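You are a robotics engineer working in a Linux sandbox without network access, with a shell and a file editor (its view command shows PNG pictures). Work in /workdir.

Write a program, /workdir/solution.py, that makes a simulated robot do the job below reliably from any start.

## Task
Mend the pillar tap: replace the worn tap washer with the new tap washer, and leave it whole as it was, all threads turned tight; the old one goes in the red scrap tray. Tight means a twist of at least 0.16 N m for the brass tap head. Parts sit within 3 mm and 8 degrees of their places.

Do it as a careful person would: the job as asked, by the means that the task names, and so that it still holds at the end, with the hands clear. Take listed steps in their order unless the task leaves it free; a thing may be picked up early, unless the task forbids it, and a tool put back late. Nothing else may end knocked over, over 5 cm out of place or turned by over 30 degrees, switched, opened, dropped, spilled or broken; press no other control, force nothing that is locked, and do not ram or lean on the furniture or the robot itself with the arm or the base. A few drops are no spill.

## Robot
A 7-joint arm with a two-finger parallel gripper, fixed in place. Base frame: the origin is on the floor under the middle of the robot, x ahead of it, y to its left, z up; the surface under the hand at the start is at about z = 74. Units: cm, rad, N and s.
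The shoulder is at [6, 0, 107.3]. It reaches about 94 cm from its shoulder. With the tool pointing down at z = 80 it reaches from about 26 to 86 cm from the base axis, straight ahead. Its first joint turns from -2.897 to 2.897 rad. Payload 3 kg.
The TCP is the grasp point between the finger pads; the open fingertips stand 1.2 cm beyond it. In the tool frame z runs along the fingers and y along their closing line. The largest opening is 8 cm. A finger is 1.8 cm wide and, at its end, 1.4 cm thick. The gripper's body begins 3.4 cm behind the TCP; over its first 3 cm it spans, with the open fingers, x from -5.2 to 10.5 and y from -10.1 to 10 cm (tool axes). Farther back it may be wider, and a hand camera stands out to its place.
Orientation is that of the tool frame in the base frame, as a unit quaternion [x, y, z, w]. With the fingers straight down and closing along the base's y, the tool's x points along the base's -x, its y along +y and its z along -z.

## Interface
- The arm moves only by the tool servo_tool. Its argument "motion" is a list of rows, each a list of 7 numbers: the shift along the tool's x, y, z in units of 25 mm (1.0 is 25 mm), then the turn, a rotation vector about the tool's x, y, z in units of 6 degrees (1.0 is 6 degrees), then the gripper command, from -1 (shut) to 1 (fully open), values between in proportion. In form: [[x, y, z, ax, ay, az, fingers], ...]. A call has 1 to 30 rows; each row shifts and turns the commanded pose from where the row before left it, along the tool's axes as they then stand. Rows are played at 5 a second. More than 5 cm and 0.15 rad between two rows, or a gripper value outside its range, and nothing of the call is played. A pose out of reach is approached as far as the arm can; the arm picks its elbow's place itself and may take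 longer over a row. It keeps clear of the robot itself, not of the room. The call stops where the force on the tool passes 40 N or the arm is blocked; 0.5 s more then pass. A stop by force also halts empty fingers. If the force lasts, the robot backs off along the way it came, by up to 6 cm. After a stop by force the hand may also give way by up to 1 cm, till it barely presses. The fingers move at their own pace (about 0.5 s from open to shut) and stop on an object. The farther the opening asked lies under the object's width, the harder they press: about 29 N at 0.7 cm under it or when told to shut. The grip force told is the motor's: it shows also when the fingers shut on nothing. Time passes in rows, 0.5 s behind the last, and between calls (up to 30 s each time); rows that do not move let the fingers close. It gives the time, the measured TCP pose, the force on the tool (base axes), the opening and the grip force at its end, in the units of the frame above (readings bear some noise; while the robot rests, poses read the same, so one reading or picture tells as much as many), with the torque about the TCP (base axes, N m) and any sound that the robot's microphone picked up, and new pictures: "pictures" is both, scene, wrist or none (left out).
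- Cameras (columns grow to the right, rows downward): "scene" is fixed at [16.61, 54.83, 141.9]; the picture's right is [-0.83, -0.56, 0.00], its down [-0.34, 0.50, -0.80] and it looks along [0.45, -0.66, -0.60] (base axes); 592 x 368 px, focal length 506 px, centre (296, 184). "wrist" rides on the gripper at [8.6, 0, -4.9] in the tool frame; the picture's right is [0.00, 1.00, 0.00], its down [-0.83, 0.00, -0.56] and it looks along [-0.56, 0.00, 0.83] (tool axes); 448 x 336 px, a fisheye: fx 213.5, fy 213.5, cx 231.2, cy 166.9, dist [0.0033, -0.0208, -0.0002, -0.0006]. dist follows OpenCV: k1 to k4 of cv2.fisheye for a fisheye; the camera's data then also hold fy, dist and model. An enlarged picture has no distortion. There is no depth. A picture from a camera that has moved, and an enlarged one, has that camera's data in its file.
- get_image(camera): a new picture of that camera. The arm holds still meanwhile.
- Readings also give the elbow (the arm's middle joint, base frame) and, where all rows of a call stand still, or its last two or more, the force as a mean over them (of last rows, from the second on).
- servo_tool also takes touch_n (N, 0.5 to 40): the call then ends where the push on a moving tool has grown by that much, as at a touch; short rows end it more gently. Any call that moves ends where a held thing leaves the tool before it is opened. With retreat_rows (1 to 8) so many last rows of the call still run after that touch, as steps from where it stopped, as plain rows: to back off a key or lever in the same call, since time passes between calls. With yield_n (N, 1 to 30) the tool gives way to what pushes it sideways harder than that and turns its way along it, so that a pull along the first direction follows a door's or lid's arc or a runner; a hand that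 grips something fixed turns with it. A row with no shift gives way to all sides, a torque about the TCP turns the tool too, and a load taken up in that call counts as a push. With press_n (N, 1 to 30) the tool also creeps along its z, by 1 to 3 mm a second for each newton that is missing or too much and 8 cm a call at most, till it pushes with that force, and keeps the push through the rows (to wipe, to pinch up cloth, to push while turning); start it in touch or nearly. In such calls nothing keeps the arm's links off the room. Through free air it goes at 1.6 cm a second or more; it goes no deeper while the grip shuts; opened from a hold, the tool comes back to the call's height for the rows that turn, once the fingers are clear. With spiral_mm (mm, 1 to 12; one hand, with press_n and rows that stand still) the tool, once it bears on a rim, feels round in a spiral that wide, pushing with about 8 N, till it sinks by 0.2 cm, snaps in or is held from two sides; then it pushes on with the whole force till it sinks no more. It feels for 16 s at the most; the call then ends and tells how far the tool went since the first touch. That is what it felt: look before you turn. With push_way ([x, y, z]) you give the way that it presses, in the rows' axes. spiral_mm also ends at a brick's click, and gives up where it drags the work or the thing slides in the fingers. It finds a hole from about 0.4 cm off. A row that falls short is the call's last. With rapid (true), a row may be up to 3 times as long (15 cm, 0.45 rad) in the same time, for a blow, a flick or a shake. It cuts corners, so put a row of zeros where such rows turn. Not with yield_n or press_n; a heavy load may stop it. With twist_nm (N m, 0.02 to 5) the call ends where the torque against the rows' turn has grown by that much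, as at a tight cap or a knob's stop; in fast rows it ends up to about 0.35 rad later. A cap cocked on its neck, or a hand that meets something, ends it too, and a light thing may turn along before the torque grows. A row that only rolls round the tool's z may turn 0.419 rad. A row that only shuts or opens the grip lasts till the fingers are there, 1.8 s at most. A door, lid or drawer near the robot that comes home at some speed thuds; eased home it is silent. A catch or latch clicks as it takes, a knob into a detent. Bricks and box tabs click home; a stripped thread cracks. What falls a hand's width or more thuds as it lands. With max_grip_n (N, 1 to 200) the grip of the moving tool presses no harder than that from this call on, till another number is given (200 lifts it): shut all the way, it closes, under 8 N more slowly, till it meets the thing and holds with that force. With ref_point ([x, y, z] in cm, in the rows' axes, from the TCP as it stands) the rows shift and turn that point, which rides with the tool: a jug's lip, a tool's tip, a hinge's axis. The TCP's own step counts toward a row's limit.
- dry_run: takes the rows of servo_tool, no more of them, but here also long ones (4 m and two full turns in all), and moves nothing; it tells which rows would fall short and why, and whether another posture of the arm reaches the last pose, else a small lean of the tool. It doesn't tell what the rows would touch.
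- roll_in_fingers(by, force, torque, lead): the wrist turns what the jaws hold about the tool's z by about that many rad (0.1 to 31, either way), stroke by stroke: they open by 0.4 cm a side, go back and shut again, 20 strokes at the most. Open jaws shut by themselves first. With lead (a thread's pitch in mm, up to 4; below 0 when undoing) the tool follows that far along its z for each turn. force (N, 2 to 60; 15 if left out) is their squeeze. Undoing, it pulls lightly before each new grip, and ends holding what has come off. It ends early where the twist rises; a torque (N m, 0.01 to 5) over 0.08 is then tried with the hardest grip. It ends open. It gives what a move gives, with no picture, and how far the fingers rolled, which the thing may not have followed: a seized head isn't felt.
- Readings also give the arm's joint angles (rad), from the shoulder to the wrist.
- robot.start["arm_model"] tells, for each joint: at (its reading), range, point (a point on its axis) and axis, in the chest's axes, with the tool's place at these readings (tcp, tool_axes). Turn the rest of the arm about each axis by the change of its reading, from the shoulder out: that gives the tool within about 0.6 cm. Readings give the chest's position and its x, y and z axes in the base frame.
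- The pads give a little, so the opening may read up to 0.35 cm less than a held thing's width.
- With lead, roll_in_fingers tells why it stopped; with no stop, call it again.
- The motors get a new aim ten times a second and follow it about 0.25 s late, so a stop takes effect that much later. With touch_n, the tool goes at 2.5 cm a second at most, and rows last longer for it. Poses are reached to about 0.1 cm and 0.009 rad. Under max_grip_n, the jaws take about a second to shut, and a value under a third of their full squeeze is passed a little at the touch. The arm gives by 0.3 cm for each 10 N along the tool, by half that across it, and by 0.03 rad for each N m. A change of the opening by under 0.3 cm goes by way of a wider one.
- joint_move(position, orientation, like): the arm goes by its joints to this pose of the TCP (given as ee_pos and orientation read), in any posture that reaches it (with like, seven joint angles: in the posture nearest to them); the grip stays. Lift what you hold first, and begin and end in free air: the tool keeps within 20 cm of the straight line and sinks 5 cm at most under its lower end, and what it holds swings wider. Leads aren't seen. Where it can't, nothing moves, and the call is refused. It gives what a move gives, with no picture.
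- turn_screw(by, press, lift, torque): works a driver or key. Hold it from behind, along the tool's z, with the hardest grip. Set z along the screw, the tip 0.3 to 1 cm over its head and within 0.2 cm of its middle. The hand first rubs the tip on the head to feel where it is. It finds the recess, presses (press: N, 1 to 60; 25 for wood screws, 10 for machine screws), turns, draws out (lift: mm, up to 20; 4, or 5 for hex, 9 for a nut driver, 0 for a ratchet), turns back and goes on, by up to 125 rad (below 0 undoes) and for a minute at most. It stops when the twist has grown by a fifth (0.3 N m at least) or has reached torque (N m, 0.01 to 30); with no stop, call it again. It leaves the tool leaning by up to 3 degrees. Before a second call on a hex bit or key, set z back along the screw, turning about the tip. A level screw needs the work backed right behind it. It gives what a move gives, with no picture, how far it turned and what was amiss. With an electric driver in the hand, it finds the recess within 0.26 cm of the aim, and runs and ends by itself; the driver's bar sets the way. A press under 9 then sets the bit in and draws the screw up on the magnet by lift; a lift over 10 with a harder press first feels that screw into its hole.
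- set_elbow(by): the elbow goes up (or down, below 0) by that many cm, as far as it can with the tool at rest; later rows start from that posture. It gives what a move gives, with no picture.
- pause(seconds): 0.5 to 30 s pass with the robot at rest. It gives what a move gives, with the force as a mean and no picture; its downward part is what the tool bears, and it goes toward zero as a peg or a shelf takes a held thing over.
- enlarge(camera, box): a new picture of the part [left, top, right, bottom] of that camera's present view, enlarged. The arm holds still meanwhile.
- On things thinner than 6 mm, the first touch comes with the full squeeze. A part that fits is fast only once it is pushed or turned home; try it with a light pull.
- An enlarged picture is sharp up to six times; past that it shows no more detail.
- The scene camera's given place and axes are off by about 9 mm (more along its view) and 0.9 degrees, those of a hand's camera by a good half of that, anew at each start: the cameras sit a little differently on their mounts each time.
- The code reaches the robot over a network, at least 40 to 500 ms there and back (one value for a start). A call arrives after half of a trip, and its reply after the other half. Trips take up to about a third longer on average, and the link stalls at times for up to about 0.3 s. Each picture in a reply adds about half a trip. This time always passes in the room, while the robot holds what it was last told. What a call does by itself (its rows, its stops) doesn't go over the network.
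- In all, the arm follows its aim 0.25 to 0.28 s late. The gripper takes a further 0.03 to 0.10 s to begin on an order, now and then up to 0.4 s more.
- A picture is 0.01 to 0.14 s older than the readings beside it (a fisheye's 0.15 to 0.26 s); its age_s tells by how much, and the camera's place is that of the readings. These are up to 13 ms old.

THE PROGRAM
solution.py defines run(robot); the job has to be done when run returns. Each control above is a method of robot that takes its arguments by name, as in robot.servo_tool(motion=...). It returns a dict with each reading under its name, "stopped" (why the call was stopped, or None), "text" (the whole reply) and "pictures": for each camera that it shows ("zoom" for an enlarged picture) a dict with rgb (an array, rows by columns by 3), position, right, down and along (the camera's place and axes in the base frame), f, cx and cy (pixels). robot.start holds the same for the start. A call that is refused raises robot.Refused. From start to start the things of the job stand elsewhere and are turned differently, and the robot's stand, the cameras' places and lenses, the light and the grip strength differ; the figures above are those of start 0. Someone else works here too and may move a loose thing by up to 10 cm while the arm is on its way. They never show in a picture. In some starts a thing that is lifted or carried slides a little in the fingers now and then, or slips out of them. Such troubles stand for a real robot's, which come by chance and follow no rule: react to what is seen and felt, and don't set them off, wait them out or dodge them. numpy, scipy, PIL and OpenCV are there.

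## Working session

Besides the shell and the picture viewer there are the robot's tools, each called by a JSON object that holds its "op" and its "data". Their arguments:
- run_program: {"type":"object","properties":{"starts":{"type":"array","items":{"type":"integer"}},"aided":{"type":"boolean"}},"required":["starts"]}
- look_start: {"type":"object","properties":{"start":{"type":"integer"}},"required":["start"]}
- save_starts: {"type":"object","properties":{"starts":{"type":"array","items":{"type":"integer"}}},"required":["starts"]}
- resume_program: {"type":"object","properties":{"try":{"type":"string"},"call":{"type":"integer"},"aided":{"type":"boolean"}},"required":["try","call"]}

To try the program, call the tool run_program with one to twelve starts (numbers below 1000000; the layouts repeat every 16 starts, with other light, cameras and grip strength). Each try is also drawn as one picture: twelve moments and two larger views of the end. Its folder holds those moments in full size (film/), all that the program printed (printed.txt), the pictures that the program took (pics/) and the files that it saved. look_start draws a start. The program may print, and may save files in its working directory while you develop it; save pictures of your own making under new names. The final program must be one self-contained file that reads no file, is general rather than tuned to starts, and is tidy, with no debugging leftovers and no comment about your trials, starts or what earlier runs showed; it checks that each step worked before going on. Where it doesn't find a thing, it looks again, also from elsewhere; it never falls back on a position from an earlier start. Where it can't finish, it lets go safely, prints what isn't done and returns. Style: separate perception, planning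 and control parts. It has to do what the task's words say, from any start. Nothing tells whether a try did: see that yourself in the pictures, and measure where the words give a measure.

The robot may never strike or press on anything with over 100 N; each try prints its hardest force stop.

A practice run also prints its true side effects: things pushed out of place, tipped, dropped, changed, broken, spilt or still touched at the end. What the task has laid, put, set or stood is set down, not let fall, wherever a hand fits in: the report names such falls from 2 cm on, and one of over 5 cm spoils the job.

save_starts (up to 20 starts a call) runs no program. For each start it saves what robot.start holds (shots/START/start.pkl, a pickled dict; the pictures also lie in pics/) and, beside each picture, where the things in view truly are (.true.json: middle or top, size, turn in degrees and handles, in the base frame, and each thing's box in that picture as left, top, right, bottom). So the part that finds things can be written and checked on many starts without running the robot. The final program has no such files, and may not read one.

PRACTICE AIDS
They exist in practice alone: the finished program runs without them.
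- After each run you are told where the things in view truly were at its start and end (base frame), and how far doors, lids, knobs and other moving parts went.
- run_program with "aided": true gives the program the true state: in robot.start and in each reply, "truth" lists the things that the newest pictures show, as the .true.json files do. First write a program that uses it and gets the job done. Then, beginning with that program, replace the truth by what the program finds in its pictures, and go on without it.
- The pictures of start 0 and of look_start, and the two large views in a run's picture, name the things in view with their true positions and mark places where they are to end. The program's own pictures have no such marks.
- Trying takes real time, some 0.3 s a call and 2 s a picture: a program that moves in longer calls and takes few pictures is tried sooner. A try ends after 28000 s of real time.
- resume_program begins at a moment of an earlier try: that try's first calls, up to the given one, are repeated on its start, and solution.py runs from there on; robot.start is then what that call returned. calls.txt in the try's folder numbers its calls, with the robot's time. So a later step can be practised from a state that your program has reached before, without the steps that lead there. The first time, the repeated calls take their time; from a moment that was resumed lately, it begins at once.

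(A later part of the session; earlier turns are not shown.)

```bash
cd /workdir && cat dev/src/4_control.py; sed -n 1,200p dev/src/5_job.py
```

```text
# ========================================================================= control

class Mishap(Exception):
    """Something went wrong that another try may put right."""
    weight = 1


class Impasse(Mishap):
    """A whole search, for a thing or for a grip, has found nothing; that is seldom worth repeating."""
    weight = 9


class Arm:
    """Moves the hand by rows of servo_tool, and keeps track of the pose that it was told."""
    STRAIGHT = 0.47          # the elbow joint's angle in the stretched arm

    def __init__(self, robot):
        self.robot = robot
        self.reading = robot.start
        self.aim = self.pose
        self.fingers = 1.0
        self.holding = 0.0       # the width of what is held

    @property
    def pose(self):
        return Pose(self.reading["ee_pos"], Rotation.from_quat(self.reading["orientation"]).as_matrix())

    @property
    def width(self):
        return self.reading["width"]

    def rows(self, poses):
        rows = []
        for before, after in zip([self.aim] + poses, poses):
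            step = before.inverse() @ after
            turn = Rotation.from_matrix(step.axes).as_rotvec()
            rows.append(np.r_[step.position / 2.5, turn / (6 * DEG), self.fingers].tolist())
        return rows

    def play(self, poses, **options):
        """One call. Returns why it was stopped, if it was."""
        self.reading = self.robot.servo_tool(motion=self.rows(poses), **options)
        stop = self.reading["stopped"] or ""
        elsewhere = stop or "press_n" in options or "out of reach" in self.reading["text"]
        self.aim = self.pose if elsewhere else poses[-1]
        self.check_hold()
        return stop

    def rest(self, seconds=0.5):
        self.reading = self.robot.pause(seconds=seconds)
        self.check_hold()

    def check_hold(self):
        if not self.holding:
            return
        if self.width < 0.3 or "left the tool" in (self.reading["stopped"] or ""):
            self.holding = 0.0
            raise Mishap("the part slipped out of the fingers")
        if abs(self.width - self.holding) > 0.25:
            self.holding = self.width
            raise Mishap("the part slid in the fingers")

    def move(self, goal, pace=4.0, turn=0.13, **guards):
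        """Goes to a pose. Returns False where one of the guards (touch_n, twist_nm) ended the move."""
        for _ in range(8):
            poses = between(self.aim, goal, pace, turn)
            stop = self.play(poses[:30], **guards)
            if not stop and len(poses) <= 30:
                return True
            if stop and "left the tool" not in stop:
                if guards:
                    return False
                break
        raise Mishap(f"the arm was held up ({stop or 'out of reach'})")

    def mind_elbow(self):
        """Puts right an elbow that has gone past straight or swung far out. Returns whether it had to."""
        joints = list(self.reading["joint angles"])
        if joints[3] < self.STRAIGHT - 0.05:
            joints[3] = self.STRAIGHT + 1.0
            self.robot.joint_move(position=self.reading["ee_pos"], orientation=self.reading["orientation"], like=joints)
        elif abs(joints[2]) < 0.9 or self.pose.tilt < 170 * DEG:     # a leaning hand may need the elbow out
            return False
        self.reading = self.robot.set_elbow(by=40)
        self.aim = self.pose
        self.check_hold()
        return True

    def reaches(self, route):
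        poses = [pose for start, goal in zip([self.aim] + route, route) for pose in between(start, goal, 30, 1.0)]
        return "short" not in self.robot.dry_run(motion=self.rows(poses))["text"]

    def comes_down_to(self, tool):
        return self.reaches([tool.shifted(8 * UP), tool])

    def settle(self, goal):
        """Creeps to a pose in free air, and takes up what the joints' friction leaves over."""
        self.move(goal, pace=0.5)
        for _ in range(3):
            miss = goal.position - self.pose.position
            twist = Rotation.from_matrix(goal.axes @ self.pose.axes.T).as_rotvec()
            if np.linalg.norm(miss) < 0.07 and np.linalg.norm(twist) < 0.012:
                break
            self.aim = goal.shifted(-0.6 * miss).turned(-0.6 * twist)
            self.move(goal)

    def press(self, force, seconds=5, **options):
        """Pushes along the fingers, giving way to the side."""
        self.play([self.aim] * int(5 * seconds), press_n=force, **(options or {"yield_n": 1}))

    def open(self, width):
        self.fingers = float(np.clip(width / 4 - 1, -1, 1))
        self.holding = 0.0
        self.play([self.aim])

    def close(self, squeeze):
        self.fingers = -1.0
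        self.play([self.aim] * 3, max_grip_n=squeeze)
        self.holding = self.width if self.width > 0.3 else 0.0


class Eyes:
    """Takes pictures and hands them out as views."""

    def __init__(self, robot, arm):
        self.robot, self.arm = robot, arm
        self.lens = robot.start["pictures"]["wrist"]
        self.on_tool = arm.pose.inverse() @ told_pose(self.lens)
        self.hues = {name: table_hue(picture["rgb"]) for name, picture in robot.start["pictures"].items()}
        self.mounts = {name: Pose([0, 0, 0]) for name in self.hues}

    def view(self, picture, camera):
        view = View(picture, self.hues[camera], self.mounts[camera])
        if camera == "wrist":
            view.mark_hand(self.arm.pose, self.arm.width)
        return view

    def overview(self, camera="wrist"):
        return self.view(self.robot.get_image(camera=camera)["pictures"][camera], camera)

    def close_up(self, point, radius):
        self.arm.rest()
        camera = Camera(self.lens, self.arm.pose @ self.on_tool @ self.mounts["wrist"])
        size = np.array(np.shape(self.lens["rgb"])[1::-1]) - 1
        half = np.clip(radius * camera.scale(point), 37, size[1] / 2 - 1)
        middle = np.clip(camera.project(point), half, size - half)
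        box = np.r_[middle - half, middle + half].round().astype(int).tolist()
        return self.view(self.robot.enlarge(camera="wrist", box=box)["pictures"]["zoom"], "wrist")


# ============================================================================= job

PATIENCE = 25            # the weight of mishaps after which a step is given up
STROKE = 183 * DEG       # of the wrist on the head
TIGHT = 0.36             # N m; well over the least that counts as tight


class Job:
    def __init__(self, robot):
        self.troubles = (Mishap, robot.Refused, ValueError, cv2.error)    # the last two: a picture that makes no sense
        self.arm = Arm(robot)
        self.eyes = Eyes(robot, self.arm)
        self.bench = None
        self.homes = {}      # part: its pose in the whole tap
        self.lost = {}       # part: where it was last known to be
        self.held = None     # the part in the hand,
        self.grip = None     # its pose in the tool's frame,
        self.lean = None     # and, where that pose is unsure, the pitch at which it was picked up
        self.dropped = set()  # parts that have fallen to where they are
        self.foiled = []     # tool poses at which a grip has failed
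        self.fruitless = []  # tool poses from which a lost part hasn't shown
        self.doubted = []    # places from which a part has seemed to move

    def run(self):
        steps = [("find the tap", self.find_tap),
                 ("take the handle off", self.take_handle_off),
                 ("take the head out", self.take_head_out),
                 ("put the worn washer in the scrap tray", self.scrap_worn_washer),
                 ("put the new washer in", self.fit_new_washer),
                 ("screw the head in tight", self.fit_head),
                 ("push the handle on", self.fit_handle),
                 ("see that the worn washer is still in the tray", self.scrap_worn_washer)]
        try:
            while steps and self.persist(*steps[0]):
                steps.pop(0)
        finally:
            self.withdraw()
            print("Not done: " + "; ".join(name for name, _ in steps) if steps else "The tap is mended.")

    def persist(self, name, step):
        """Tries a step, with the hand emptied before each new try."""
        patience = PATIENCE
        while patience > 0:
            try:
                self.empty_hand()
                step()
                return True
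            except self.troubles as trouble:
                print(f"While trying to {name}: {trouble}")
                patience -= getattr(trouble, "weight", Mishap.weight)
        return False

    def empty_hand(self):
        """Notes a part that has slipped out as lost, and puts down one that is still held."""
        part = self.held
        if part is None:
            return
        if not self.arm.holding:
            self.lost[part] = self.arm.pose.position
            self.dropped.add(part)
            self.held = None
        elif not self.bench.on_tap(part, self.arm.pose @ self.grip) or self.lifts_freely():
            self.check_grip()
            self.lift()
            self.park()
        else:
            self.release()

    def withdraw(self):
        """Lets go of whatever is held, on a free spot or else straight below, and takes the hand up."""
        arm = self.arm
        table = self.bench.table if self.bench else TABLE_GUESS

        def lower():
            if arm.holding:
                arm.move(arm.aim.lifted_to(table), pace=0.4, touch_n=2.5)
                arm.open(open_width(arm.width))

        def rise():
            arm.move(raised(arm.aim, table + HIGH), pace=2.0)

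        for step in (self.empty_hand, lower, rise):
            try:
                step()
            except self.troubles as trouble:
                print(f"While letting go: {trouble}")

    # ---- the steps

    def find_tap(self):
        """Finds the tap, and measures it and the hand camera's mount on the handle's blue cap."""
        views, cap = self.search_tap()
        self.bench = self.map_bench(views, cap)
        sightings = []
        boxes = np.vstack([HAND, finger_boxes(8.0)])
        for station in STATIONS:
            tool = calibration_pose(cap, *station)
            if self.bench.room(tool, boxes, self.bench.obstacles()) < 0.7 or not self.arm.reaches([tool]):
                continue
            self.travel(tool)
            close_up = self.eyes.close_up(cap - 0.5 * UP, 4.0)
            pixel = cap_pixel(close_up, cap)
            if pixel is None:
                continue
            mount, place, misfit = calibrate([*sightings, (close_up, pixel)], cap)
            if misfit < 0.1:
                sightings.append((close_up, pixel))
                cap, self.eyes.mounts["wrist"] = place, mount
                for view in views + [view for view, _ in sightings]:
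                    view.remount(mount)
                self.bench = self.map_bench(views, cap)
        if len(sightings) < 6:
            raise Mishap("too few close views agree on the blue cap")
        self.homes[HANDLE] = self.bench.parts[HANDLE] = handle_under([view for view, _ in sightings], cap)

    def take_handle_off(self):
        pose = self.locate(HANDLE)
        if self.bench.on_tap(HANDLE, pose):
            self.pick_up(HANDLE, pose)
            self.park()
            self.confirm(HANDLE, lambda pose: not self.bench.on_tap(HANDLE, pose), "is still on the tap")

    def take_head_out(self):
        pose = self.locate(HEAD)
        self.homes.setdefault(HEAD, standing(self.bench.tap.position + HEAD.seat * UP, pose.yaw))
        if self.bench.on_tap(HEAD, pose):
            if self.in_thread(pose):
                self.unscrew(pose)
                self.lift()
            else:
                self.pick_up(HEAD, pose)
            self.park()
            self.confirm(HEAD, lambda pose: not self.bench.on_tap(HEAD, pose), "is still on the tap")

    def scrap_worn_washer(self):
        pose = self.locate(WORN)
        if not self.bench.on_tap(WORN, pose):
            self.find_tray()
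            if self.scrapped(pose) and WORN not in self.dropped:
                return
        self.dropped.discard(WORN)
        self.pick_up(WORN, pose)
        if self.lean is not None:      # too unsure a grip to carry it high
            self.park()
            self.pick_up(WORN, self.locate(WORN))
        tray = self.find_tray().position
        if not self.set_down(tray + TRAY_FLOOR * UP, lambda: gap(self.find_tray(go=False).position, tray) < 1):
            raise Mishap("the tray has moved or has no room for the hand")
        self.confirm(WORN, self.scrapped, "isn't in the tray")

    def fit_new_washer(self):
        home = standing(self.bench.tap.position + NEW.seat * UP)

        def seated(pose):
            top = pose.place(NEW.height * UP) - home.place(NEW.height * UP)
            return abs(top[2]) < 0.25 and gap(top, 0) < 0.35

        pose = self.locate(NEW)
        if seated(pose) and NEW not in self.dropped:
            return
        self.fetch(NEW, pose)
        home = standing(home.position, (tool_pose(home.position, bearing(home.position)) @ self.grip).yaw)
        self.offer(home, RIM_TOP - NEW.seat)
        self.push_home(home, 0.15)
        self.release()
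        self.confirm(NEW, seated, "isn't seated")

    def fit_head(self):
        """The thread ends at the turn at which it was started, so a head that ends askew is started anew."""
        home = self.homes[HEAD]
        self.seat_head(home)
        for _ in range(2):
            if askew(HEAD, self.bench.parts[HEAD], home):
                self.take_head_out()
                self.seat_head(home)

    def seat_head(self, home):
        pose = self.locate(HEAD)
        if self.in_thread(pose):
            self.grip_hexagon(pose, 140 * DEG)
        else:
            if not self.bench.on_tap(HEAD, pose):
                self.fit_new_washer()      # sees that it is still seated
            self.fetch(HEAD, pose, home)
            self.offer(home, NEW.seat + NEW.height - HEAD.seat)
        self.push_home(home, 0.8)
        pose = self.arm.pose @ self.grip
        self.screw_in(standing(at_height(home.position, pose.z), pose.yaw))
        self.release()
        self.confirm(HEAD, lambda pose: abs(pose.z - home.z) < 0.2, "isn't down on its seat")

    def fit_handle(self):
        home = self.homes[HANDLE]

        def in_place(pose):
            return (gap(pose.position, home.position) < 0.25 and abs(pose.z - home.z) < 0.17 and pose.tilt < 5 * DEG
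                    and not askew(HANDLE, pose, home))
```

```bash
cd /workdir && sed -n 200,600p dev/src/5_job.py
```

```text
        pose = self.locate(HANDLE)
        if in_place(pose) and HANDLE not in self.dropped:
            return
        self.fetch(HANDLE, pose, home)
        self.offer(home, HEAD.seat + HEAD.height - HANDLE.seat)
        self.push_home(home, 0.6)
        self.arm.move(self.arm.aim.shifted(-1.0 * UP), pace=0.1, touch_n=10)
        self.release()
        self.confirm(HANDLE, in_place, "isn't in its place")

    # ---- looking

    def search_tap(self):
        """Views from round the tap and the rough place of its cap; sweeps the table if no picture shows it."""
        arm, eyes = self.arm, self.eyes
        first = [eyes.overview("wrist"), eyes.overview("scene")]
        arm.move(raised(arm.aim, TABLE_GUESS + HIGH))
        tried = []
        for way in [None] + [angle * DEG for angle in (0, 45, 90, -45, -90)]:
            if way is not None:
                arm.move(tool_pose(at_height(45 * heading(way), TABLE_GUESS + HIGH + 5), way))
                first = [eyes.overview("wrist"), eyes.overview("scene")]
            for guess in guess_tap(first)[:3]:
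                if any(gap(guess, other) < 6 for other in tried):
                    continue
                tried.append(guess)
                views = []
                for tool in survey_poses(guess, TABLE_GUESS):
                    arm.move(tool)
                    views.append(eyes.overview())
                cap = find_cap(views)
                if cap is not None and gap(cap, guess) < 12:
                    return first[:1] + views, cap
        raise Impasse("no tap is in sight")

    @staticmethod
    def map_bench(views, cap):
        foot = cap - CAP_TOP * UP
        return Bench(standing(foot, find_spout(views, foot)), views)

    def look_round(self, near):
        """Overviews from here, then from higher up: of a place, and of the table round the tap."""
        yield self.eyes.overview()
        tap = self.bench.tap.position
        side = 22 * heading(bearing(tap) + np.pi / 2)
        for point in (near, tap, 0.75 * tap + side, 0.75 * tap - side):
            for tool in survey_poses(point, self.bench.table):
                self.travel(tool)
                yield self.eyes.overview()
        yield self.eyes.overview("scene")

    def find_tray(self, go=True):
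        bench = self.bench
        if go and bench.tray is not None:
            self.travel(bench.viewpoints(bench.tray.position)[0])
        for view in self.look_round((bench.tray or bench.tap).position):
            tray = find_tray(view, bench.table)
            if tray is not None:
                bench.tray = tray
                return tray
        raise Impasse("the scrap tray isn't in sight")

    def locate(self, part):
        """The part's pose, looked for where it should be, and then wherever its colour shows."""
        bench = self.bench
        if part in bench.parts and part not in self.lost:
            near = bench.parts[part].place(part.middle)
            if self.inspect(part, near, bench.parts[part]):
                return bench.parts[part]
            self.lost[part] = near
        near = self.lost.setdefault(part, bench.tap.position)
        yaw = (bench.parts.get(part) or self.homes.get(part) or bench.tap).yaw
        bench.parts[part] = standing(bench.tap.position + (part.seat + 1) * UP, yaw)    # most in the way there
        tap_top = bench.tap.position + (part.seat + part.middle[2]) * UP
        self.view_from(bench.viewpoints(at_height(near, bench.table))[0])
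        tried = []
        for turn, view in enumerate(self.look_round(near)):
            for place in bench.suspects(part, view, near, most_doubt=35 + 6 * turn)[:3] + [tap_top]:
                if all(np.linalg.norm(place - other) > 2.5 for other in tried):
                    tried.append(place)
                    if self.inspect(part, place):
                        del self.lost[part]
                        if bench.over_tray(bench.parts[part].position, 7.0):    # the fall may have pushed the tray
                            self.find_tray()
                        return bench.parts[part]
        raise Impasse(f"the {part.name} isn't in sight")

    def view_from(self, tool):
        self.travel(tool)
        if self.held is None and self.arm.fingers < 1:
            self.arm.open(8.0)

    def measure(self, part, near, margin, expected=None):
        """The part's pose near a place, from close views of two sides; or None."""
        bench = self.bench
        yaw = tool_angles(self.arm.aim)[0]
        tools, views = bench.viewpoints(near, self.fruitless), []
        for tool in sorted(tools, key=lambda tool: abs(tool_angles(tool)[0] - yaw)):
            self.view_from(tool)
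            views.append(self.eyes.close_up(near, part.size + margin))
        places, screens = bench.grounds(part, near), bench.screens(part, near)
        pose = measure_pose(part, views, places, expected, screens, bench.in_tap(near))
        self.fruitless = [] if pose else self.fruitless + tools
        return pose

    def inspect(self, part, near, expected=None):
        """Notes the part's pose, if it is near a place. Returns whether it is."""
        bench = self.bench
        margin = 1.5 if expected else 3.5
        pose = self.measure(part, near, margin, expected)
        if pose and gap(pose.place(part.middle), near) > margin:      # the pictures' edges may have cut it off
            pose = self.measure(part, pose.place(part.middle), 3.5)
        if pose is None:
            return False
        if pose.tilt < (15 if part.sole and bench.on_tap(part, pose) else 6) * DEG:
            pose = standing(pose.place(part.grip_height * UP) - part.grip_height * UP, pose.yaw)
        bench.parts[part] = nearest_turn(part, pose, bench.parts[part].yaw)
        return True

    def confirm(self, part, test, fault):
        if not test(self.locate(part)):
            raise Mishap(f"the {part.name} {fault}")

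    def scrapped(self, pose):
        return self.bench.in_tray(pose.place(WORN.middle)) and WORN.heights(pose).min() < self.bench.table + 1.2

    def in_thread(self, pose):
        seat = self.bench.tap.position + HEAD.seat * UP
        return gap(pose.position, seat) < 0.4 and pose.z - seat[2] < 0.75

    def check_still(self, part, pose):
        """Makes sure that a part is still at the pose that was measured.

        One look from close by can mislead, so a pose that was doubted and has been measured again is believed.
        """
        middle = pose.place(part.middle)
        if self.bench.on_tap(part, pose) or any(np.linalg.norm(middle - place) < 0.2 for place in self.doubted):
            return
        view = self.eyes.close_up(middle, part.size + 1)
        outlines = Outlines(part, [view], middle, part.size + 0.5, blind=self.bench.screens(part))
        now = outlines.fit(pose, np.array([0.1, 0.1, 0.01, 0.01, 0.01, 0.02]), softness=FINE)
        least = 0.2 if part is HANDLE and pose.tilt > np.pi / 2 else 0.5    # bare chrome mirrors the fingers
        shift = np.linalg.norm(view.project(now.place(part.middle)) - view.project(middle)) / view.scale(middle)
        if outlines.match(now) < least or shift > 0.3:
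            self.doubted.append(middle)
            raise Mishap(f"the {part.name} has moved")

    def check_grip(self):
        """Looks how the held part sits in the fingers now."""
        part = self.held
        if self.lean is not None:
            return
        view = self.eyes.close_up((self.arm.pose @ self.grip).place(part.middle), part.size + 1.5)
        seen = estimate_grip(part, view, self.arm.pose, self.grip)
        if np.linalg.norm(seen.place(part.points) - self.grip.place(part.points), axis=1).max() > 0.25:
            self.grip = seen

    # ---- handling

    def travel(self, goal):
        arm = self.arm
        load = self.grip.place(self.held.points) if self.held else None
        pace = 2.5 if self.held else 4.0
        for pose in self.bench.route(arm.aim, goal, arm.width if self.held else 4 * arm.fingers + 4, load):
            shift, turn = np.abs(pose.position - arm.aim.position).max(), np.abs(pose.axes - arm.aim.axes).max()
            if shift > 0.01 or turn > 1e-3:
                arm.move(pose, pace)
                if arm.mind_elbow():
                    arm.move(pose, pace)

    def pick_up(self, part, pose):
        """Lifts a part by whatever grip will do; the last of them may brush a leaflet that the part lies against."""
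        bench = self.bench
        for grips in (bench.grasps, bench.pinches, bench.grabs, functools.partial(bench.grabs, give=2.5)):
            if self.take(part, pose, grips(part, pose)):
                return
        self.foiled = []
        raise Impasse(f"the hand doesn't fit round the {part.name}")

    def fetch(self, part, pose, goal=None):
        """Lifts a part by its proper grip; one that lies or is hemmed in is first stood in the open."""
        for _ in range(5):
            if self.take(part, pose, self.bench.grasps(part, pose, goal)):
                return
            self.pick_up(part, pose)
            self.park()
            pose = self.locate(part)
        raise Mishap(f"the {part.name} can't be stood up")

    def take(self, part, pose, grasps):
        """Lifts a part by the first of these grips that the arm reaches, if there is one."""
        for grasp in grasps:
            if not any(alike(grasp.tool, tool) for tool in self.foiled) and self.arm.comes_down_to(grasp.tool):
                self.grasp(part, pose, grasp)
                self.lift()
                return True
        return False

    def grasp(self, part, pose, grasp):
        arm, tool = self.arm, grasp.tool
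        clear = part.heights(pose).max() + 0.8 - lowest_corner(finger_boxes(grasp.opening), tool)
        self.travel(tool.shifted((clear + 1.5) * UP))
        arm.open(grasp.opening)
        self.check_still(part, pose)
        arm.settle(tool.shifted(clear * UP))
        if arm.move(tool, pace=0.4, touch_n=5):
            arm.settle(tool)
        elif arm.pose.z > tool.z + 0.3:
            self.foiled.append(tool)
            arm.move(arm.aim.shifted(clear * UP), pace=1.0)
            raise Mishap(f"the fingers met something on their way to the {part.name}")
        self.check_still(part, pose)
        self.shut_on(part, pose, grasp)

    def shut_on(self, part, pose, grasp):
        arm = self.arm
        miss = grasp.tool.local(arm.pose.position) * [part is not HANDLE, 0, 1]    # the pads centre the part
        arm.close(part.squeeze)
        if not arm.holding or abs(arm.width - (grasp.width or arm.width)) > 0.3:
            self.foiled.append(grasp.tool)
            arm.open(max(open_width(arm.width), grasp.opening))
            raise Mishap(f"the fingers didn't shut on the {part.name}")
        self.held, self.grip = part, (grasp.tool.inverse() @ pose).shifted(-miss)
        self.lean = None if grasp.width else tool_angles(grasp.tool)[1]
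        self.bench.parts.pop(part, None)

    def lift(self):
        """Draws the held part straight up, slowly while it may still be in the tap."""
        arm = self.arm
        pose = arm.aim @ self.grip
        if self.bench.on_tap(self.held, pose):
            top = {HANDLE: HEAD.seat + HEAD.height, HEAD: WORN.seat + WORN.height}.get(self.held, RIM_TOP)
            arm.move(arm.aim.shifted(max(0.5, self.bench.table + top + 0.5 - pose.z) * UP), pace=0.3)
        arm.move(arm.aim.shifted(1.5 * UP), pace=1.0)

    def lifts_freely(self):
        """A light pull, within the arm's give; the tool stays where it was if the held part is fast."""
        arm = self.arm
        start, z = arm.aim, arm.pose.z
        arm.move(start.lifted_to(z + 0.55), pace=0.2)
        if arm.pose.z > z + 0.3:
            return True
        arm.move(start)
        return False

    def release(self):
        arm, part = self.arm, self.held
        pose = self.bench.parts[part] = arm.pose @ self.grip
        self.held = None
        self.dropped.discard(part)
        arm.open(open_width(arm.width))
        arm.move(arm.aim.lifted_to(max(arm.aim.z + 1, part.heights(pose).max() + 2.5)), pace=1.5)
        if pose.tilt > 6 * DEG or self.lean is not None:
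            self.lost[part] = pose.place(part.middle)

    def park(self):
        """Puts the held part on a free spot of the table."""
        spots = self.bench.free_spots(self.arm.aim.position)
        if self.lean is not None or best_pitch(self.held, self.grip)[0] > 1:
            spots = spots[gap(spots, self.arm.aim.position) > 7]     # it won't be easier to stand up where it lay
        while len(spots):
            spot = spots[0]
            if self.set_down(spot, lambda: self.is_bare(spot)):
                return
            spots = spots[gap(spots, spot) > 5]
        self.travel(raised(self.arm.aim, self.bench.table + LOOK_HEIGHT + 5, spare=8))    # the arm is freer there
        raise Mishap("no free spot is in reach")

    def is_bare(self, spot):
        """Whether the hand's camera shows bare table round a spot, as far as it sees."""
        view = self.eyes.overview()
        points = spot + np.vstack([ring(2.0), ring(4.0)])
        hidden = ~view.heeded([(self.arm.pose @ self.grip).place(self.held.points)])
        return view.marked(view.mask("table") | hidden | ~view.lit, points, outside=True).mean() > 0.9

    def set_down(self, spot, still_free):
        """Lowers the held part till it touches, and lets go. Returns False where the spot won't do."""
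        arm, part = self.arm, self.held
        hover = 7 if self.lean is None else 3.5
        for looked in (False, True):
            options = self.bench.set_downs(part, self.grip, arm.width, spot, self.lean)
            tool = next(filter(arm.comes_down_to, options), None)
            if tool is None:
                return False
            self.travel(tool.shifted(hover * UP))
            if not looked:
                self.check_grip()
        if not still_free():
            return False
        arm.move(tool.shifted(2.5 * UP), pace=1.5)
        reserve = 1.0 + max(0, lowest_corner(finger_boxes(arm.width), tool) - spot[2])
        for _ in range(3):       # a touch that comes early must come again before it is believed
            if arm.move(tool.shifted(-reserve * UP), pace=0.2, touch_n=2.5):
                raise Mishap(f"the {part.name} didn't come down on anything")
            if arm.pose.z < tool.z + 0.4:
                break
        self.release()
        return True

    def offer(self, home, depth):
        """Brings the held part just over its place in the tap, into which it goes by depth."""
        part = self.held
        self.travel((home @ self.grip.inverse()).shifted((depth + 2.5) * UP))
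        self.check_grip()
        tool = home @ self.grip.inverse()
        upright = -tool.axes[2, 2] > np.cos(8 * DEG)
        if not upright or np.linalg.norm(home.local(tool.position) - part.grip_height * UP) > 0.7:
            raise Mishap(f"the {part.name} has shifted in the fingers")
        self.arm.settle(tool.shifted((depth + 0.4) * UP))

    def push_home(self, home, within):
        """Presses the held part gently into the tap, till its foot is within so much of its home."""
        for options in ({}, {}, {"spiral_mm": 4}):
            self.arm.press(4, **options)
            if (self.arm.pose @ self.grip).z - home.z < within:
                return
        raise Mishap(f"the {self.held.name} doesn't go into its place")

    def grip_hexagon(self, pose, turn):
        """Grips the head where it sits in the tap, with the wrist near a turn from the line of the arm."""
        arm = self.arm
        grasp = proper_grasp(HEAD, nearest_turn(HEAD, pose, bearing(pose.position) + turn))
        if self.held is None:
            self.grasp(HEAD, pose, grasp)
        else:
            self.held = None
            self.bench.parts[HEAD] = pose
            arm.open(grasp.opening)
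            arm.move(grasp.tool, turn=0.4)
            arm.settle(grasp.tool)
            self.shut_on(HEAD, pose, grasp)
        return grasp.tool

    def unscrew(self, pose):
        """Undoes the head by half turns, till a light pull lifts it. Near the thread's end, it pulls more often."""
        for _ in range(12):
            tool = self.grip_hexagon(pose, -40 * DEG)
            near_end = pose.z - self.homes[HEAD].z > 2.2 * THREAD_PITCH
            for angle in np.linspace(0, STROKE, 7) if near_end else [STROKE]:
                self.arm.move(screwed(tool, angle), turn=0.2)
                if self.lifts_freely():
                    return
            pose = screwed(pose, STROKE)
        raise Mishap("the head doesn't come out")

    def screw_in(self, pose):
        """Runs the head in by half turns till it bites, then tightens it degree by degree."""
        arm = self.arm
        for _ in range(12):
            tool = self.grip_hexagon(pose, 140 * DEG)
            if not arm.move(screwed(tool, -STROKE), turn=0.15, twist_nm=0.1):
                break
            pose = screwed(pose, -STROKE)
        for _ in range(35):
            arm.move(arm.aim.turned(-1.5 * DEG * UP))
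            if arm.reading["wrist_torque"][2] > TIGHT:
                return
        raise Mishap("the head doesn't come tight")


def run(robot):
    Job(robot).run()
```

{"op": "run_program", "data": {"starts": [207,208,209,210,211,212,213,214,215,216,217,218], "aided": false}}

```text
start 207: the program ran to its end; ended at 548 s after 437 calls; force stops 0; side effects: none; picture: runs/063_start207/film.png
truly, at the start (base frame, cm): new tap washer middle [41.9, 67.2, 75.7], turned -18.0 degrees; brass tap head middle [47.9, 53.6, 85.1], turned -45.0 degrees; cross handle middle [47.9, 53.6, 88.2], turned -45.0 degrees; scrap tray top [63.0, 45.6, 74.4], turned -35.0 degrees
truly, at the end (base frame, cm): brass tap head middle [47.9, 53.6, 85.1], turned -46.0 degrees; cross handle middle [47.9, 53.6, 88.2], turned -45.0 degrees; worn tap washer middle [63.0, 45.6, 76.1], turned -89.0 degrees; scrap tray top [63.1, 45.6, 74.4], turned -35.0 degrees; tap leaflet middle [72.2, 61.9, 87.3], turned -45.0 degrees; red scrap tray middle [63.1, 45.6, 74.9], turned -35.0 degrees; trap body middle [72.6, 30.9, 77.6], turned 45.0 degrees; red seal middle [65.3, 22.1, 74.6], turned -45.0 degrees; trap bottom middle [79.8, 23.2, 76.6], turned -45.0 degrees; black sealing ring middle [72.7, 16.1, 75.2], turned -45.0 degrees; seal rest middle [72.7, 16.1, 74.5], turned -45.0 degrees
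The tap is mended.

start 208: the program ran to its end; ended at 691 s after 557 calls; force stops 0; side effects: none; picture: runs/063_start208/film.png
truly, at the start (base frame, cm): new tap washer middle [49.8, 14.9, 75.7], turned 68.0 degrees; brass tap head middle [66.8, 9.0, 85.1], turned -90.0 degrees; cross handle middle [66.8, 9.0, 88.2], turned -90.0 degrees; scrap tray top [53.3, 2.9, 74.4], turned -118.0 degrees; red seal middle [56.8, -25.5, 74.6], turned -90.0 degrees; trap body middle [68.2, -24.5, 77.6], turned 0.0 degrees; black sealing ring middle [57.8, -35.0, 75.2], turned -90.0 degrees; seal rest middle [57.8, -35.0, 74.5], turned -90.0 degrees; red scrap tray middle [53.3, 2.9, 74.9], turned -118.0 degrees; trap bottom middle [67.8, -35.0, 76.6], turned -90.0 degrees
truly, at the end (base frame, cm): brass tap head middle [66.8, 9.0, 85.1], turned -91.0 degrees; cross handle middle [66.8, 9.0, 88.2], turned 0.0 degrees; worn tap washer middle [53.3, 2.9, 76.1], turned -86.0 degrees; scrap tray top [53.3, 2.9, 74.4], turned -118.0 degrees; red scrap tray middle [53.3, 2.9, 74.9], turned -118.0 degrees; trap body middle [68.2, -24.5, 77.6], turned 0.0 degrees; tap leaflet middle [88.3, 1.7, 87.3], turned -78.0 degrees; red seal middle [56.8, -25.5, 74.6], turned -90.0 degrees
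While trying to take the handle off: the part slipped out of the fingers
While trying to put the new washer in: the part slipped out of the fingers
While trying to push the handle on: the part slipped out of the fingers
While trying to push the handle on: the handle has moved
While trying to push the handle on: the part slipped out of the fingers
The tap is mended.

start 209: the program ran to its end; ended at 859 s after 665 calls; force stops 0; side effects: none; picture: runs/063_start209/film.png
truly, at the start (base frame, cm): new tap washer middle [62.8, 23.5, 75.7], turned -51.0 degrees; brass tap head middle [66.8, 14.0, 85.1], turned -90.0 degrees; cross handle middle [66.8, 14.0, 88.2], turned -90.0 degrees; scrap tray top [61.9, -5.3, 74.4], turned -117.0 degrees
truly, at the end (base frame, cm): brass tap head middle [66.8, 14.0, 85.1], turned -89.0 degrees; cross handle middle [66.8, 14.0, 88.2], turned 90.0 degrees; worn tap washer middle [61.9, -5.1, 76.1], turned 158.0 degrees; scrap tray top [62.1, -5.2, 74.4], turned -117.0 degrees; red scrap tray middle [62.1, -5.2, 74.9], turned -117.0 degrees; trap body middle [68.2, -19.5, 77.6], turned 0.0 degrees; red seal middle [56.8, -20.5, 74.6], turned -90.0 degrees; tap leaflet middle [86.8, 4.2, 87.3], turned -86.0 degrees; black sealing ring middle [57.8, -30.0, 75.2], turned -90.0 degrees; trap bottom middle [67.8, -30.0, 76.6], turned -90.0 degrees; seal rest middle [57.8, -30.0, 74.5], turned -90.0 degrees
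While trying to take the handle off: the part slipped out of the fingers
While trying to put the worn washer in the scrap tray: the part slipped out of the fingers
While trying to put the worn washer in the scrap tray: the worn washer has moved
While trying to put the worn washer in the scrap tray: the part slipped out of the fingers
While trying to push the handle on: the part slipped out of the fingers
While trying to push the handle on: the part slipped out of the fingers
The tap is mended.

start 210: the program ran to its end; ended at 771 s after 500 calls; force stops 0; side effects: none; picture: runs/063_start210/film.png
truly, at the start (base frame, cm): new tap washer middle [33.6, 54.4, 75.7], turned -133.0 degrees; brass tap head middle [51.5, 50.1, 85.1], turned -45.0 degrees; cross handle middle [51.5, 50.1, 88.2], turned -45.0 degrees; scrap tray top [57.6, 33.7, 74.4], turned -53.0 degrees
truly, at the end (base frame, cm): brass tap head middle [51.5, 50.1, 85.1], turned -46.0 degrees; cross handle middle [51.5, 50.1, 88.2], turned -45.0 degrees; worn tap washer middle [57.5, 33.7, 76.1], turned -62.0 degrees; scrap tray top [57.6, 33.7, 74.4], turned -53.0 degrees; red scrap tray middle [57.6, 33.7, 74.9], turned -53.0 degrees; trap body middle [76.2, 27.4, 77.6], turned 45.0 degrees; red seal middle [68.8, 18.6, 74.6], turned -45.0 degrees; black sealing ring middle [76.2, 12.6, 75.2], turned -45.0 degrees; seal rest middle [76.2, 12.6, 74.5], turned -45.0 degrees; trap bottom middle [83.3, 19.7, 76.6], turned -45.0 degrees
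While trying to put the new washer in: the part slipped out of the fingers
The tap is mended.

start 211: the program ran to its end; ended at 603 s after 440 calls; force stops 0; side effects: none; picture: runs/063_start211/film.png
truly, at the start (base frame, cm): new tap washer middle [45.3, 54.3, 75.7], turned 79.0 degrees; brass tap head middle [58.5, 57.1, 85.1], turned -45.0 degrees; cross handle middle [58.5, 57.1, 88.2], turned -45.0 degrees; scrap tray top [53.7, 37.7, 74.4], turned -59.0 degrees
truly, at the end (base frame, cm): brass tap head middle [58.5, 57.1, 85.1], turned -46.0 degrees; cross handle middle [58.5, 57.1, 88.2], turned -45.0 degrees; worn tap washer middle [53.5, 37.9, 76.1], turned -52.0 degrees; scrap tray top [53.7, 37.6, 74.4], turned -59.0 degrees; red scrap tray middle [53.7, 37.6, 74.9], turned -59.0 degrees; red seal middle [75.9, 25.7, 74.6], turned -45.0 degrees; trap body middle [83.3, 34.5, 77.6], turned 45.0 degrees
The tap is mended.

start 212: the program ran to its end; ended at 623 s after 443 calls; force stops 0; side effects: none; picture: runs/063_start212/film.png
truly, at the start (base frame, cm): new tap washer middle [45.9, 43.9, 75.7], turned -61.0 degrees; brass tap head middle [47.9, 53.6, 85.1], turned -45.0 degrees; cross handle middle [47.9, 53.6, 88.2], turned -45.0 degrees; scrap tray top [61.6, 43.3, 74.4], turned -49.0 degrees
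truly, at the end (base frame, cm): brass tap head middle [47.9, 53.6, 85.1], turned -46.0 degrees; cross handle middle [47.9, 53.6, 88.2], turned -46.0 degrees; worn tap washer middle [61.5, 43.4, 76.1], turned 34.0 degrees; scrap tray top [61.6, 43.3, 74.4], turned -49.0 degrees; red scrap tray middle [61.6, 43.3, 74.9], turned -49.0 degrees; trap body middle [72.6, 30.9, 77.6], turned 45.0 degrees; red seal middle [65.3, 22.1, 74.6], turned -45.0 degrees; tap leaflet middle [57.9, 74.1, 87.3], turned -40.0 degrees; trap bottom middle [79.8, 23.2, 76.6], turned -45.0 degrees; black sealing ring middle [72.7, 16.1, 75.2], turned -45.0 degrees; seal rest middle [72.7, 16.1, 74.5], turned -45.0 degrees
The tap is mended.

start 213: the program ran to its end; ended at 991 s after 753 calls; force stops 0; side effects: none; picture: runs/063_start213/film.png
truly, at the start (base frame, cm): new tap washer middle [77.5, 23.4, 75.7], turned -39.0 degrees; brass tap head middle [66.8, 34.0, 85.1], turned -90.0 degrees; cross handle middle [66.8, 34.0, 88.2], turned -90.0 degrees; scrap tray top [47.5, 28.6, 74.4], turned 103.0 degrees; red scrap tray middle [47.5, 28.6, 74.9], turned 103.0 degrees; trap body middle [68.2, 0.5, 77.6], turned 0.0 degrees; red seal middle [56.8, -0.5, 74.6], turned -90.0 degrees
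truly, at the end (base frame, cm): brass tap head middle [66.8, 34.0, 85.1], turned -30.0 degrees; cross handle middle [66.8, 34.0, 88.2], turned -91.0 degrees; worn tap washer middle [47.4, 28.7, 76.1], turned -89.0 degrees; scrap tray top [47.6, 28.6, 74.4], turned 103.0 degrees; red scrap tray middle [47.6, 28.6, 74.9], turned 103.0 degrees; red seal middle [56.8, -0.5, 74.6], turned -90.0 degrees; trap body middle [68.2, 0.5, 77.6], turned 0.0 degrees
While trying to screw the head in tight: the part slid in the fingers
While trying to screw the head in tight: the part slid in the fingers
While trying to screw the head in tight: the part slipped out of the fingers
While trying to screw the head in tight: the part slipped out of the fingers
While trying to screw the head in tight: the tap head has moved
While trying to screw the head in tight: the part slipped out of the fingers
While trying to screw the head in tight: the fingers met something on their way to the tap head
The tap is mended.

start 214: the program ran to its end; ended at 667 s after 451 calls; force stops 0; side effects: none; picture: runs/063_start214/film.png
truly, at the start (base frame, cm): new tap washer middle [38.4, 61.8, 75.7], turned -128.0 degrees; brass tap head middle [47.9, 67.7, 85.1], turned -45.0 degrees; cross handle middle [47.9, 67.7, 88.2], turned -45.0 degrees; scrap tray top [44.2, 47.5, 74.4], turned -23.0 degrees; red scrap tray middle [44.2, 47.5, 74.9], turned -23.0 degrees; red seal middle [65.3, 36.3, 74.6], turned -45.0 degrees
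truly, at the end (base frame, cm): brass tap head middle [47.9, 67.7, 85.1], turned -45.0 degrees; cross handle middle [47.9, 67.7, 88.2], turned -45.0 degrees; worn tap washer middle [44.2, 47.4, 76.1], turned -56.0 degrees; scrap tray top [44.2, 47.5, 74.4], turned -23.0 degrees; red scrap tray middle [44.2, 47.5, 74.9], turned -23.0 degrees; red seal middle [65.3, 36.3, 74.6], turned -45.0 degrees; trap body middle [72.6, 45.1, 77.6], turned 45.0 degrees
While trying to put the new washer in: the new washer has moved
The tap is mended.

start 215: the program ran to its end; ended at 564 s after 442 calls; force stops 0; side effects: none; picture: runs/063_start215/film.png
truly, at the start (base frame, cm): new tap washer middle [53.0, 17.7, 75.7], turned -16.0 degrees; brass tap head middle [66.8, 9.0, 85.1], turned -90.0 degrees; cross handle middle [66.8, 9.0, 88.2], turned -90.0 degrees; scrap tray top [49.8, 1.2, 74.4], turned -117.0 degrees
truly, at the end (base frame, cm): brass tap head middle [66.8, 9.0, 85.1], turned -91.0 degrees; cross handle middle [66.8, 9.0, 88.2], turned -90.0 degrees; worn tap washer middle [49.7, 1.1, 76.1], turned -89.0 degrees; scrap tray top [49.9, 1.3, 74.4], turned -117.0 degrees; red scrap tray middle [49.9, 1.3, 74.9], turned -117.0 degrees; red seal middle [56.8, -25.5, 74.6], turned -90.0 degrees; trap body middle [68.2, -24.5, 77.6], turned 0.0 degrees; tap leaflet middle [85.3, 12.4, 87.3], turned -86.0 degrees
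The tap is mended.

start 216: the program ran to its end; ended at 592 s after 425 calls; force stops 1, the hardest at 40 N; side effects: none; picture: runs/063_start216/film.png
truly, at the start (base frame, cm): new tap washer middle [41.3, 54.6, 75.7], turned 171.0 degrees; brass tap head middle [51.5, 50.1, 85.1], turned -45.0 degrees; cross handle middle [51.5, 50.1, 88.2], turned -45.0 degrees; scrap tray top [49.2, 35.3, 74.4], turned -40.0 degrees; red seal middle [68.8, 18.6, 74.6], turned -45.0 degrees
truly, at the end (base frame, cm): brass tap head middle [51.5, 50.1, 85.1], turned -46.0 degrees; cross handle middle [51.5, 50.1, 88.2], turned -45.0 degrees; worn tap washer middle [48.9, 35.5, 76.1], turned -56.0 degrees; scrap tray top [49.2, 35.3, 74.4], turned -40.0 degrees; red scrap tray middle [49.2, 35.3, 74.9], turned -40.0 degrees; tap leaflet middle [64.1, 60.4, 87.3], turned -50.0 degrees; trap body middle [76.2, 27.4, 77.6], turned 45.0 degrees; red seal middle [68.8, 18.6, 74.6], turned -45.0 degrees
While trying to take the head out: the arm was held up (stopped in row 3: the force on the tool passed its limit at 40 N (the readings are from after the stop); the commanded pose is now the measured one)
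The tap is mended.

start 217: the program ran to its end; ended at 743 s after 452 calls; force stops 0; side effects: none; picture: runs/063_start217/film.png
truly, at the start (base frame, cm): new tap washer middle [27.9, 49.4, 75.7], turned 52.0 degrees; brass tap head middle [47.9, 53.6, 85.1], turned -45.0 degrees; cross handle middle [47.9, 53.6, 88.2], turned -45.0 degrees; scrap tray top [47.5, 36.7, 74.4], turned -63.0 degrees
truly, at the end (base frame, cm): brass tap head middle [47.9, 53.6, 85.1], turned -47.0 degrees; cross handle middle [47.9, 53.6, 88.2], turned -44.0 degrees; worn tap washer middle [47.5, 36.8, 76.1], turned -53.0 degrees; scrap tray top [47.6, 36.7, 74.4], turned -63.0 degrees; red scrap tray middle [47.6, 36.7, 74.9], turned -63.0 degrees; trap body middle [72.6, 30.9, 77.6], turned 45.0 degrees; red seal middle [65.3, 22.1, 74.6], turned -45.0 degrees; tap leaflet middle [70.3, 65.0, 87.3], turned -43.0 degrees
The tap is mended.

start 218: the program ran to its end; ended at 657 s after 456 calls; force stops 0; side effects: none; picture: runs/063_start218/film.png
truly, at the start (base frame, cm): new tap washer middle [34.7, 62.3, 75.7], turned -127.0 degrees; brass tap head middle [51.5, 57.1, 85.1], turned -45.0 degrees; cross handle middle [51.5, 57.1, 88.2], turned -45.0 degrees; scrap tray top [54.0, 39.6, 74.4], turned -64.0 degrees
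truly, at the end (base frame, cm): brass tap head middle [51.5, 57.1, 85.1], turned -48.0 degrees; cross handle middle [51.5, 57.1, 88.2], turned -46.0 degrees; worn tap washer middle [54.0, 39.7, 76.1], turned -50.0 degrees; scrap tray top [54.0, 39.6, 74.4], turned -64.0 degrees; red scrap tray middle [54.0, 39.6, 74.9], turned -64.0 degrees; trap body middle [76.2, 34.5, 77.6], turned 45.0 degrees; red seal middle [68.8, 25.7, 74.6], turned -45.0 degrees; tap leaflet middle [64.6, 73.1, 87.3], turned -51.0 degrees; black sealing ring middle [76.2, 19.7, 75.2], turned -45.0 degrees; seal rest middle [76.2, 19.7, 74.5], turned -45.0 degrees; trap bottom middle [83.3, 26.7, 76.6], turned -45.0 degrees
The tap is mended.
```

View /workdir/runs/063_start216/film.png

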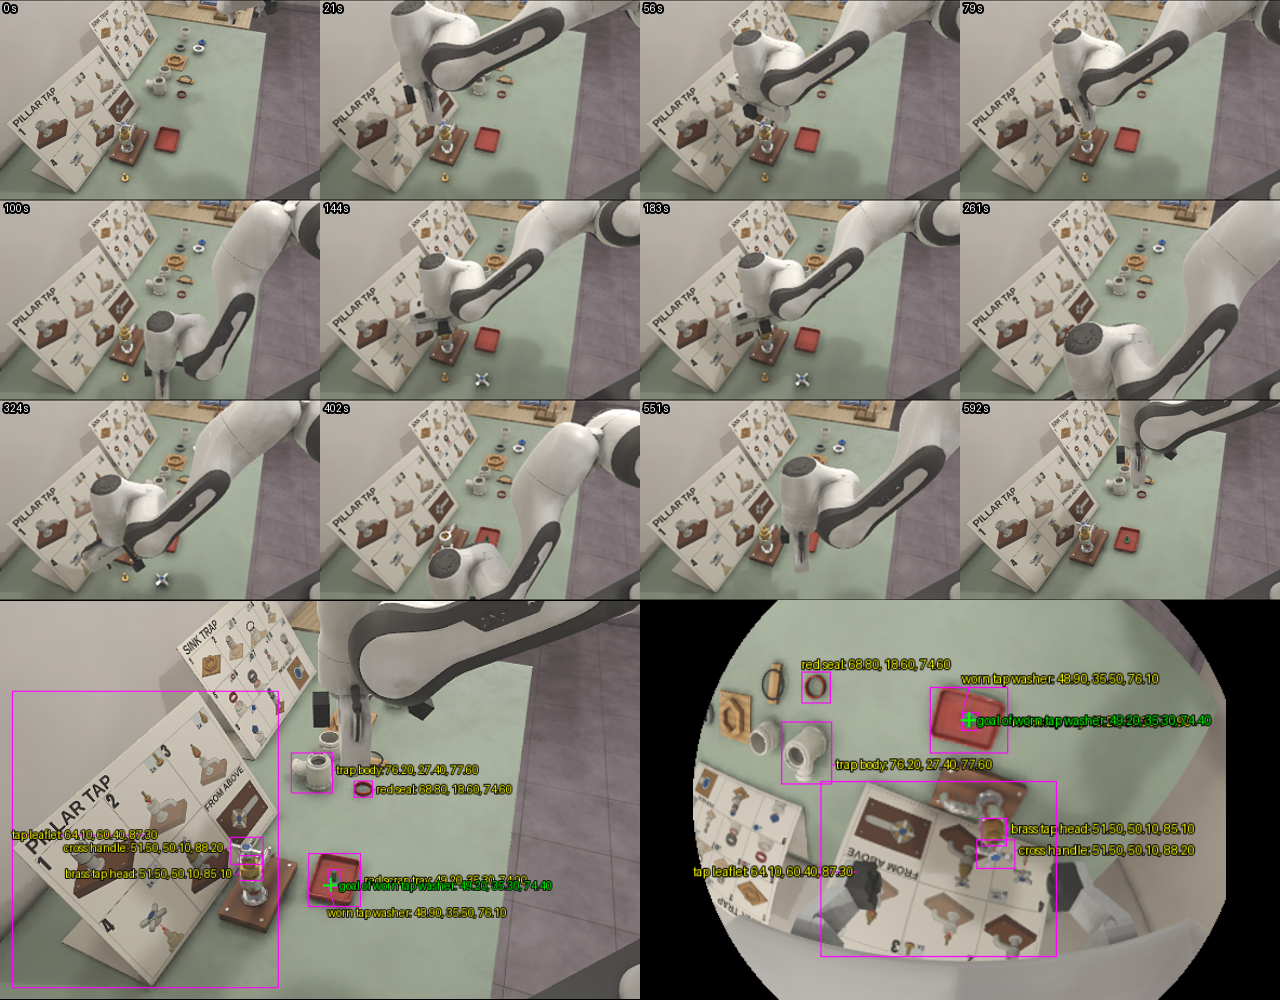

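```bash
cd /workdir && cp solution.py dev/sol_063.py && rm -rf dev/src_063 && cp -r dev/src dev/src_063 && ls runs/063_start216 && head -5 runs/063_start216/calls.txt && grep -n -i "stop\|limit" runs/063_start216/calls.txt | head -20
```

```text
calls.txt
film
film.png
pics
printed.txt
solution.py
1 0.2 s get_image
2 0.5 s get_image
3 1.4 s servo_tool
4 5.2 s servo_tool
5 5.3 s get_image
```

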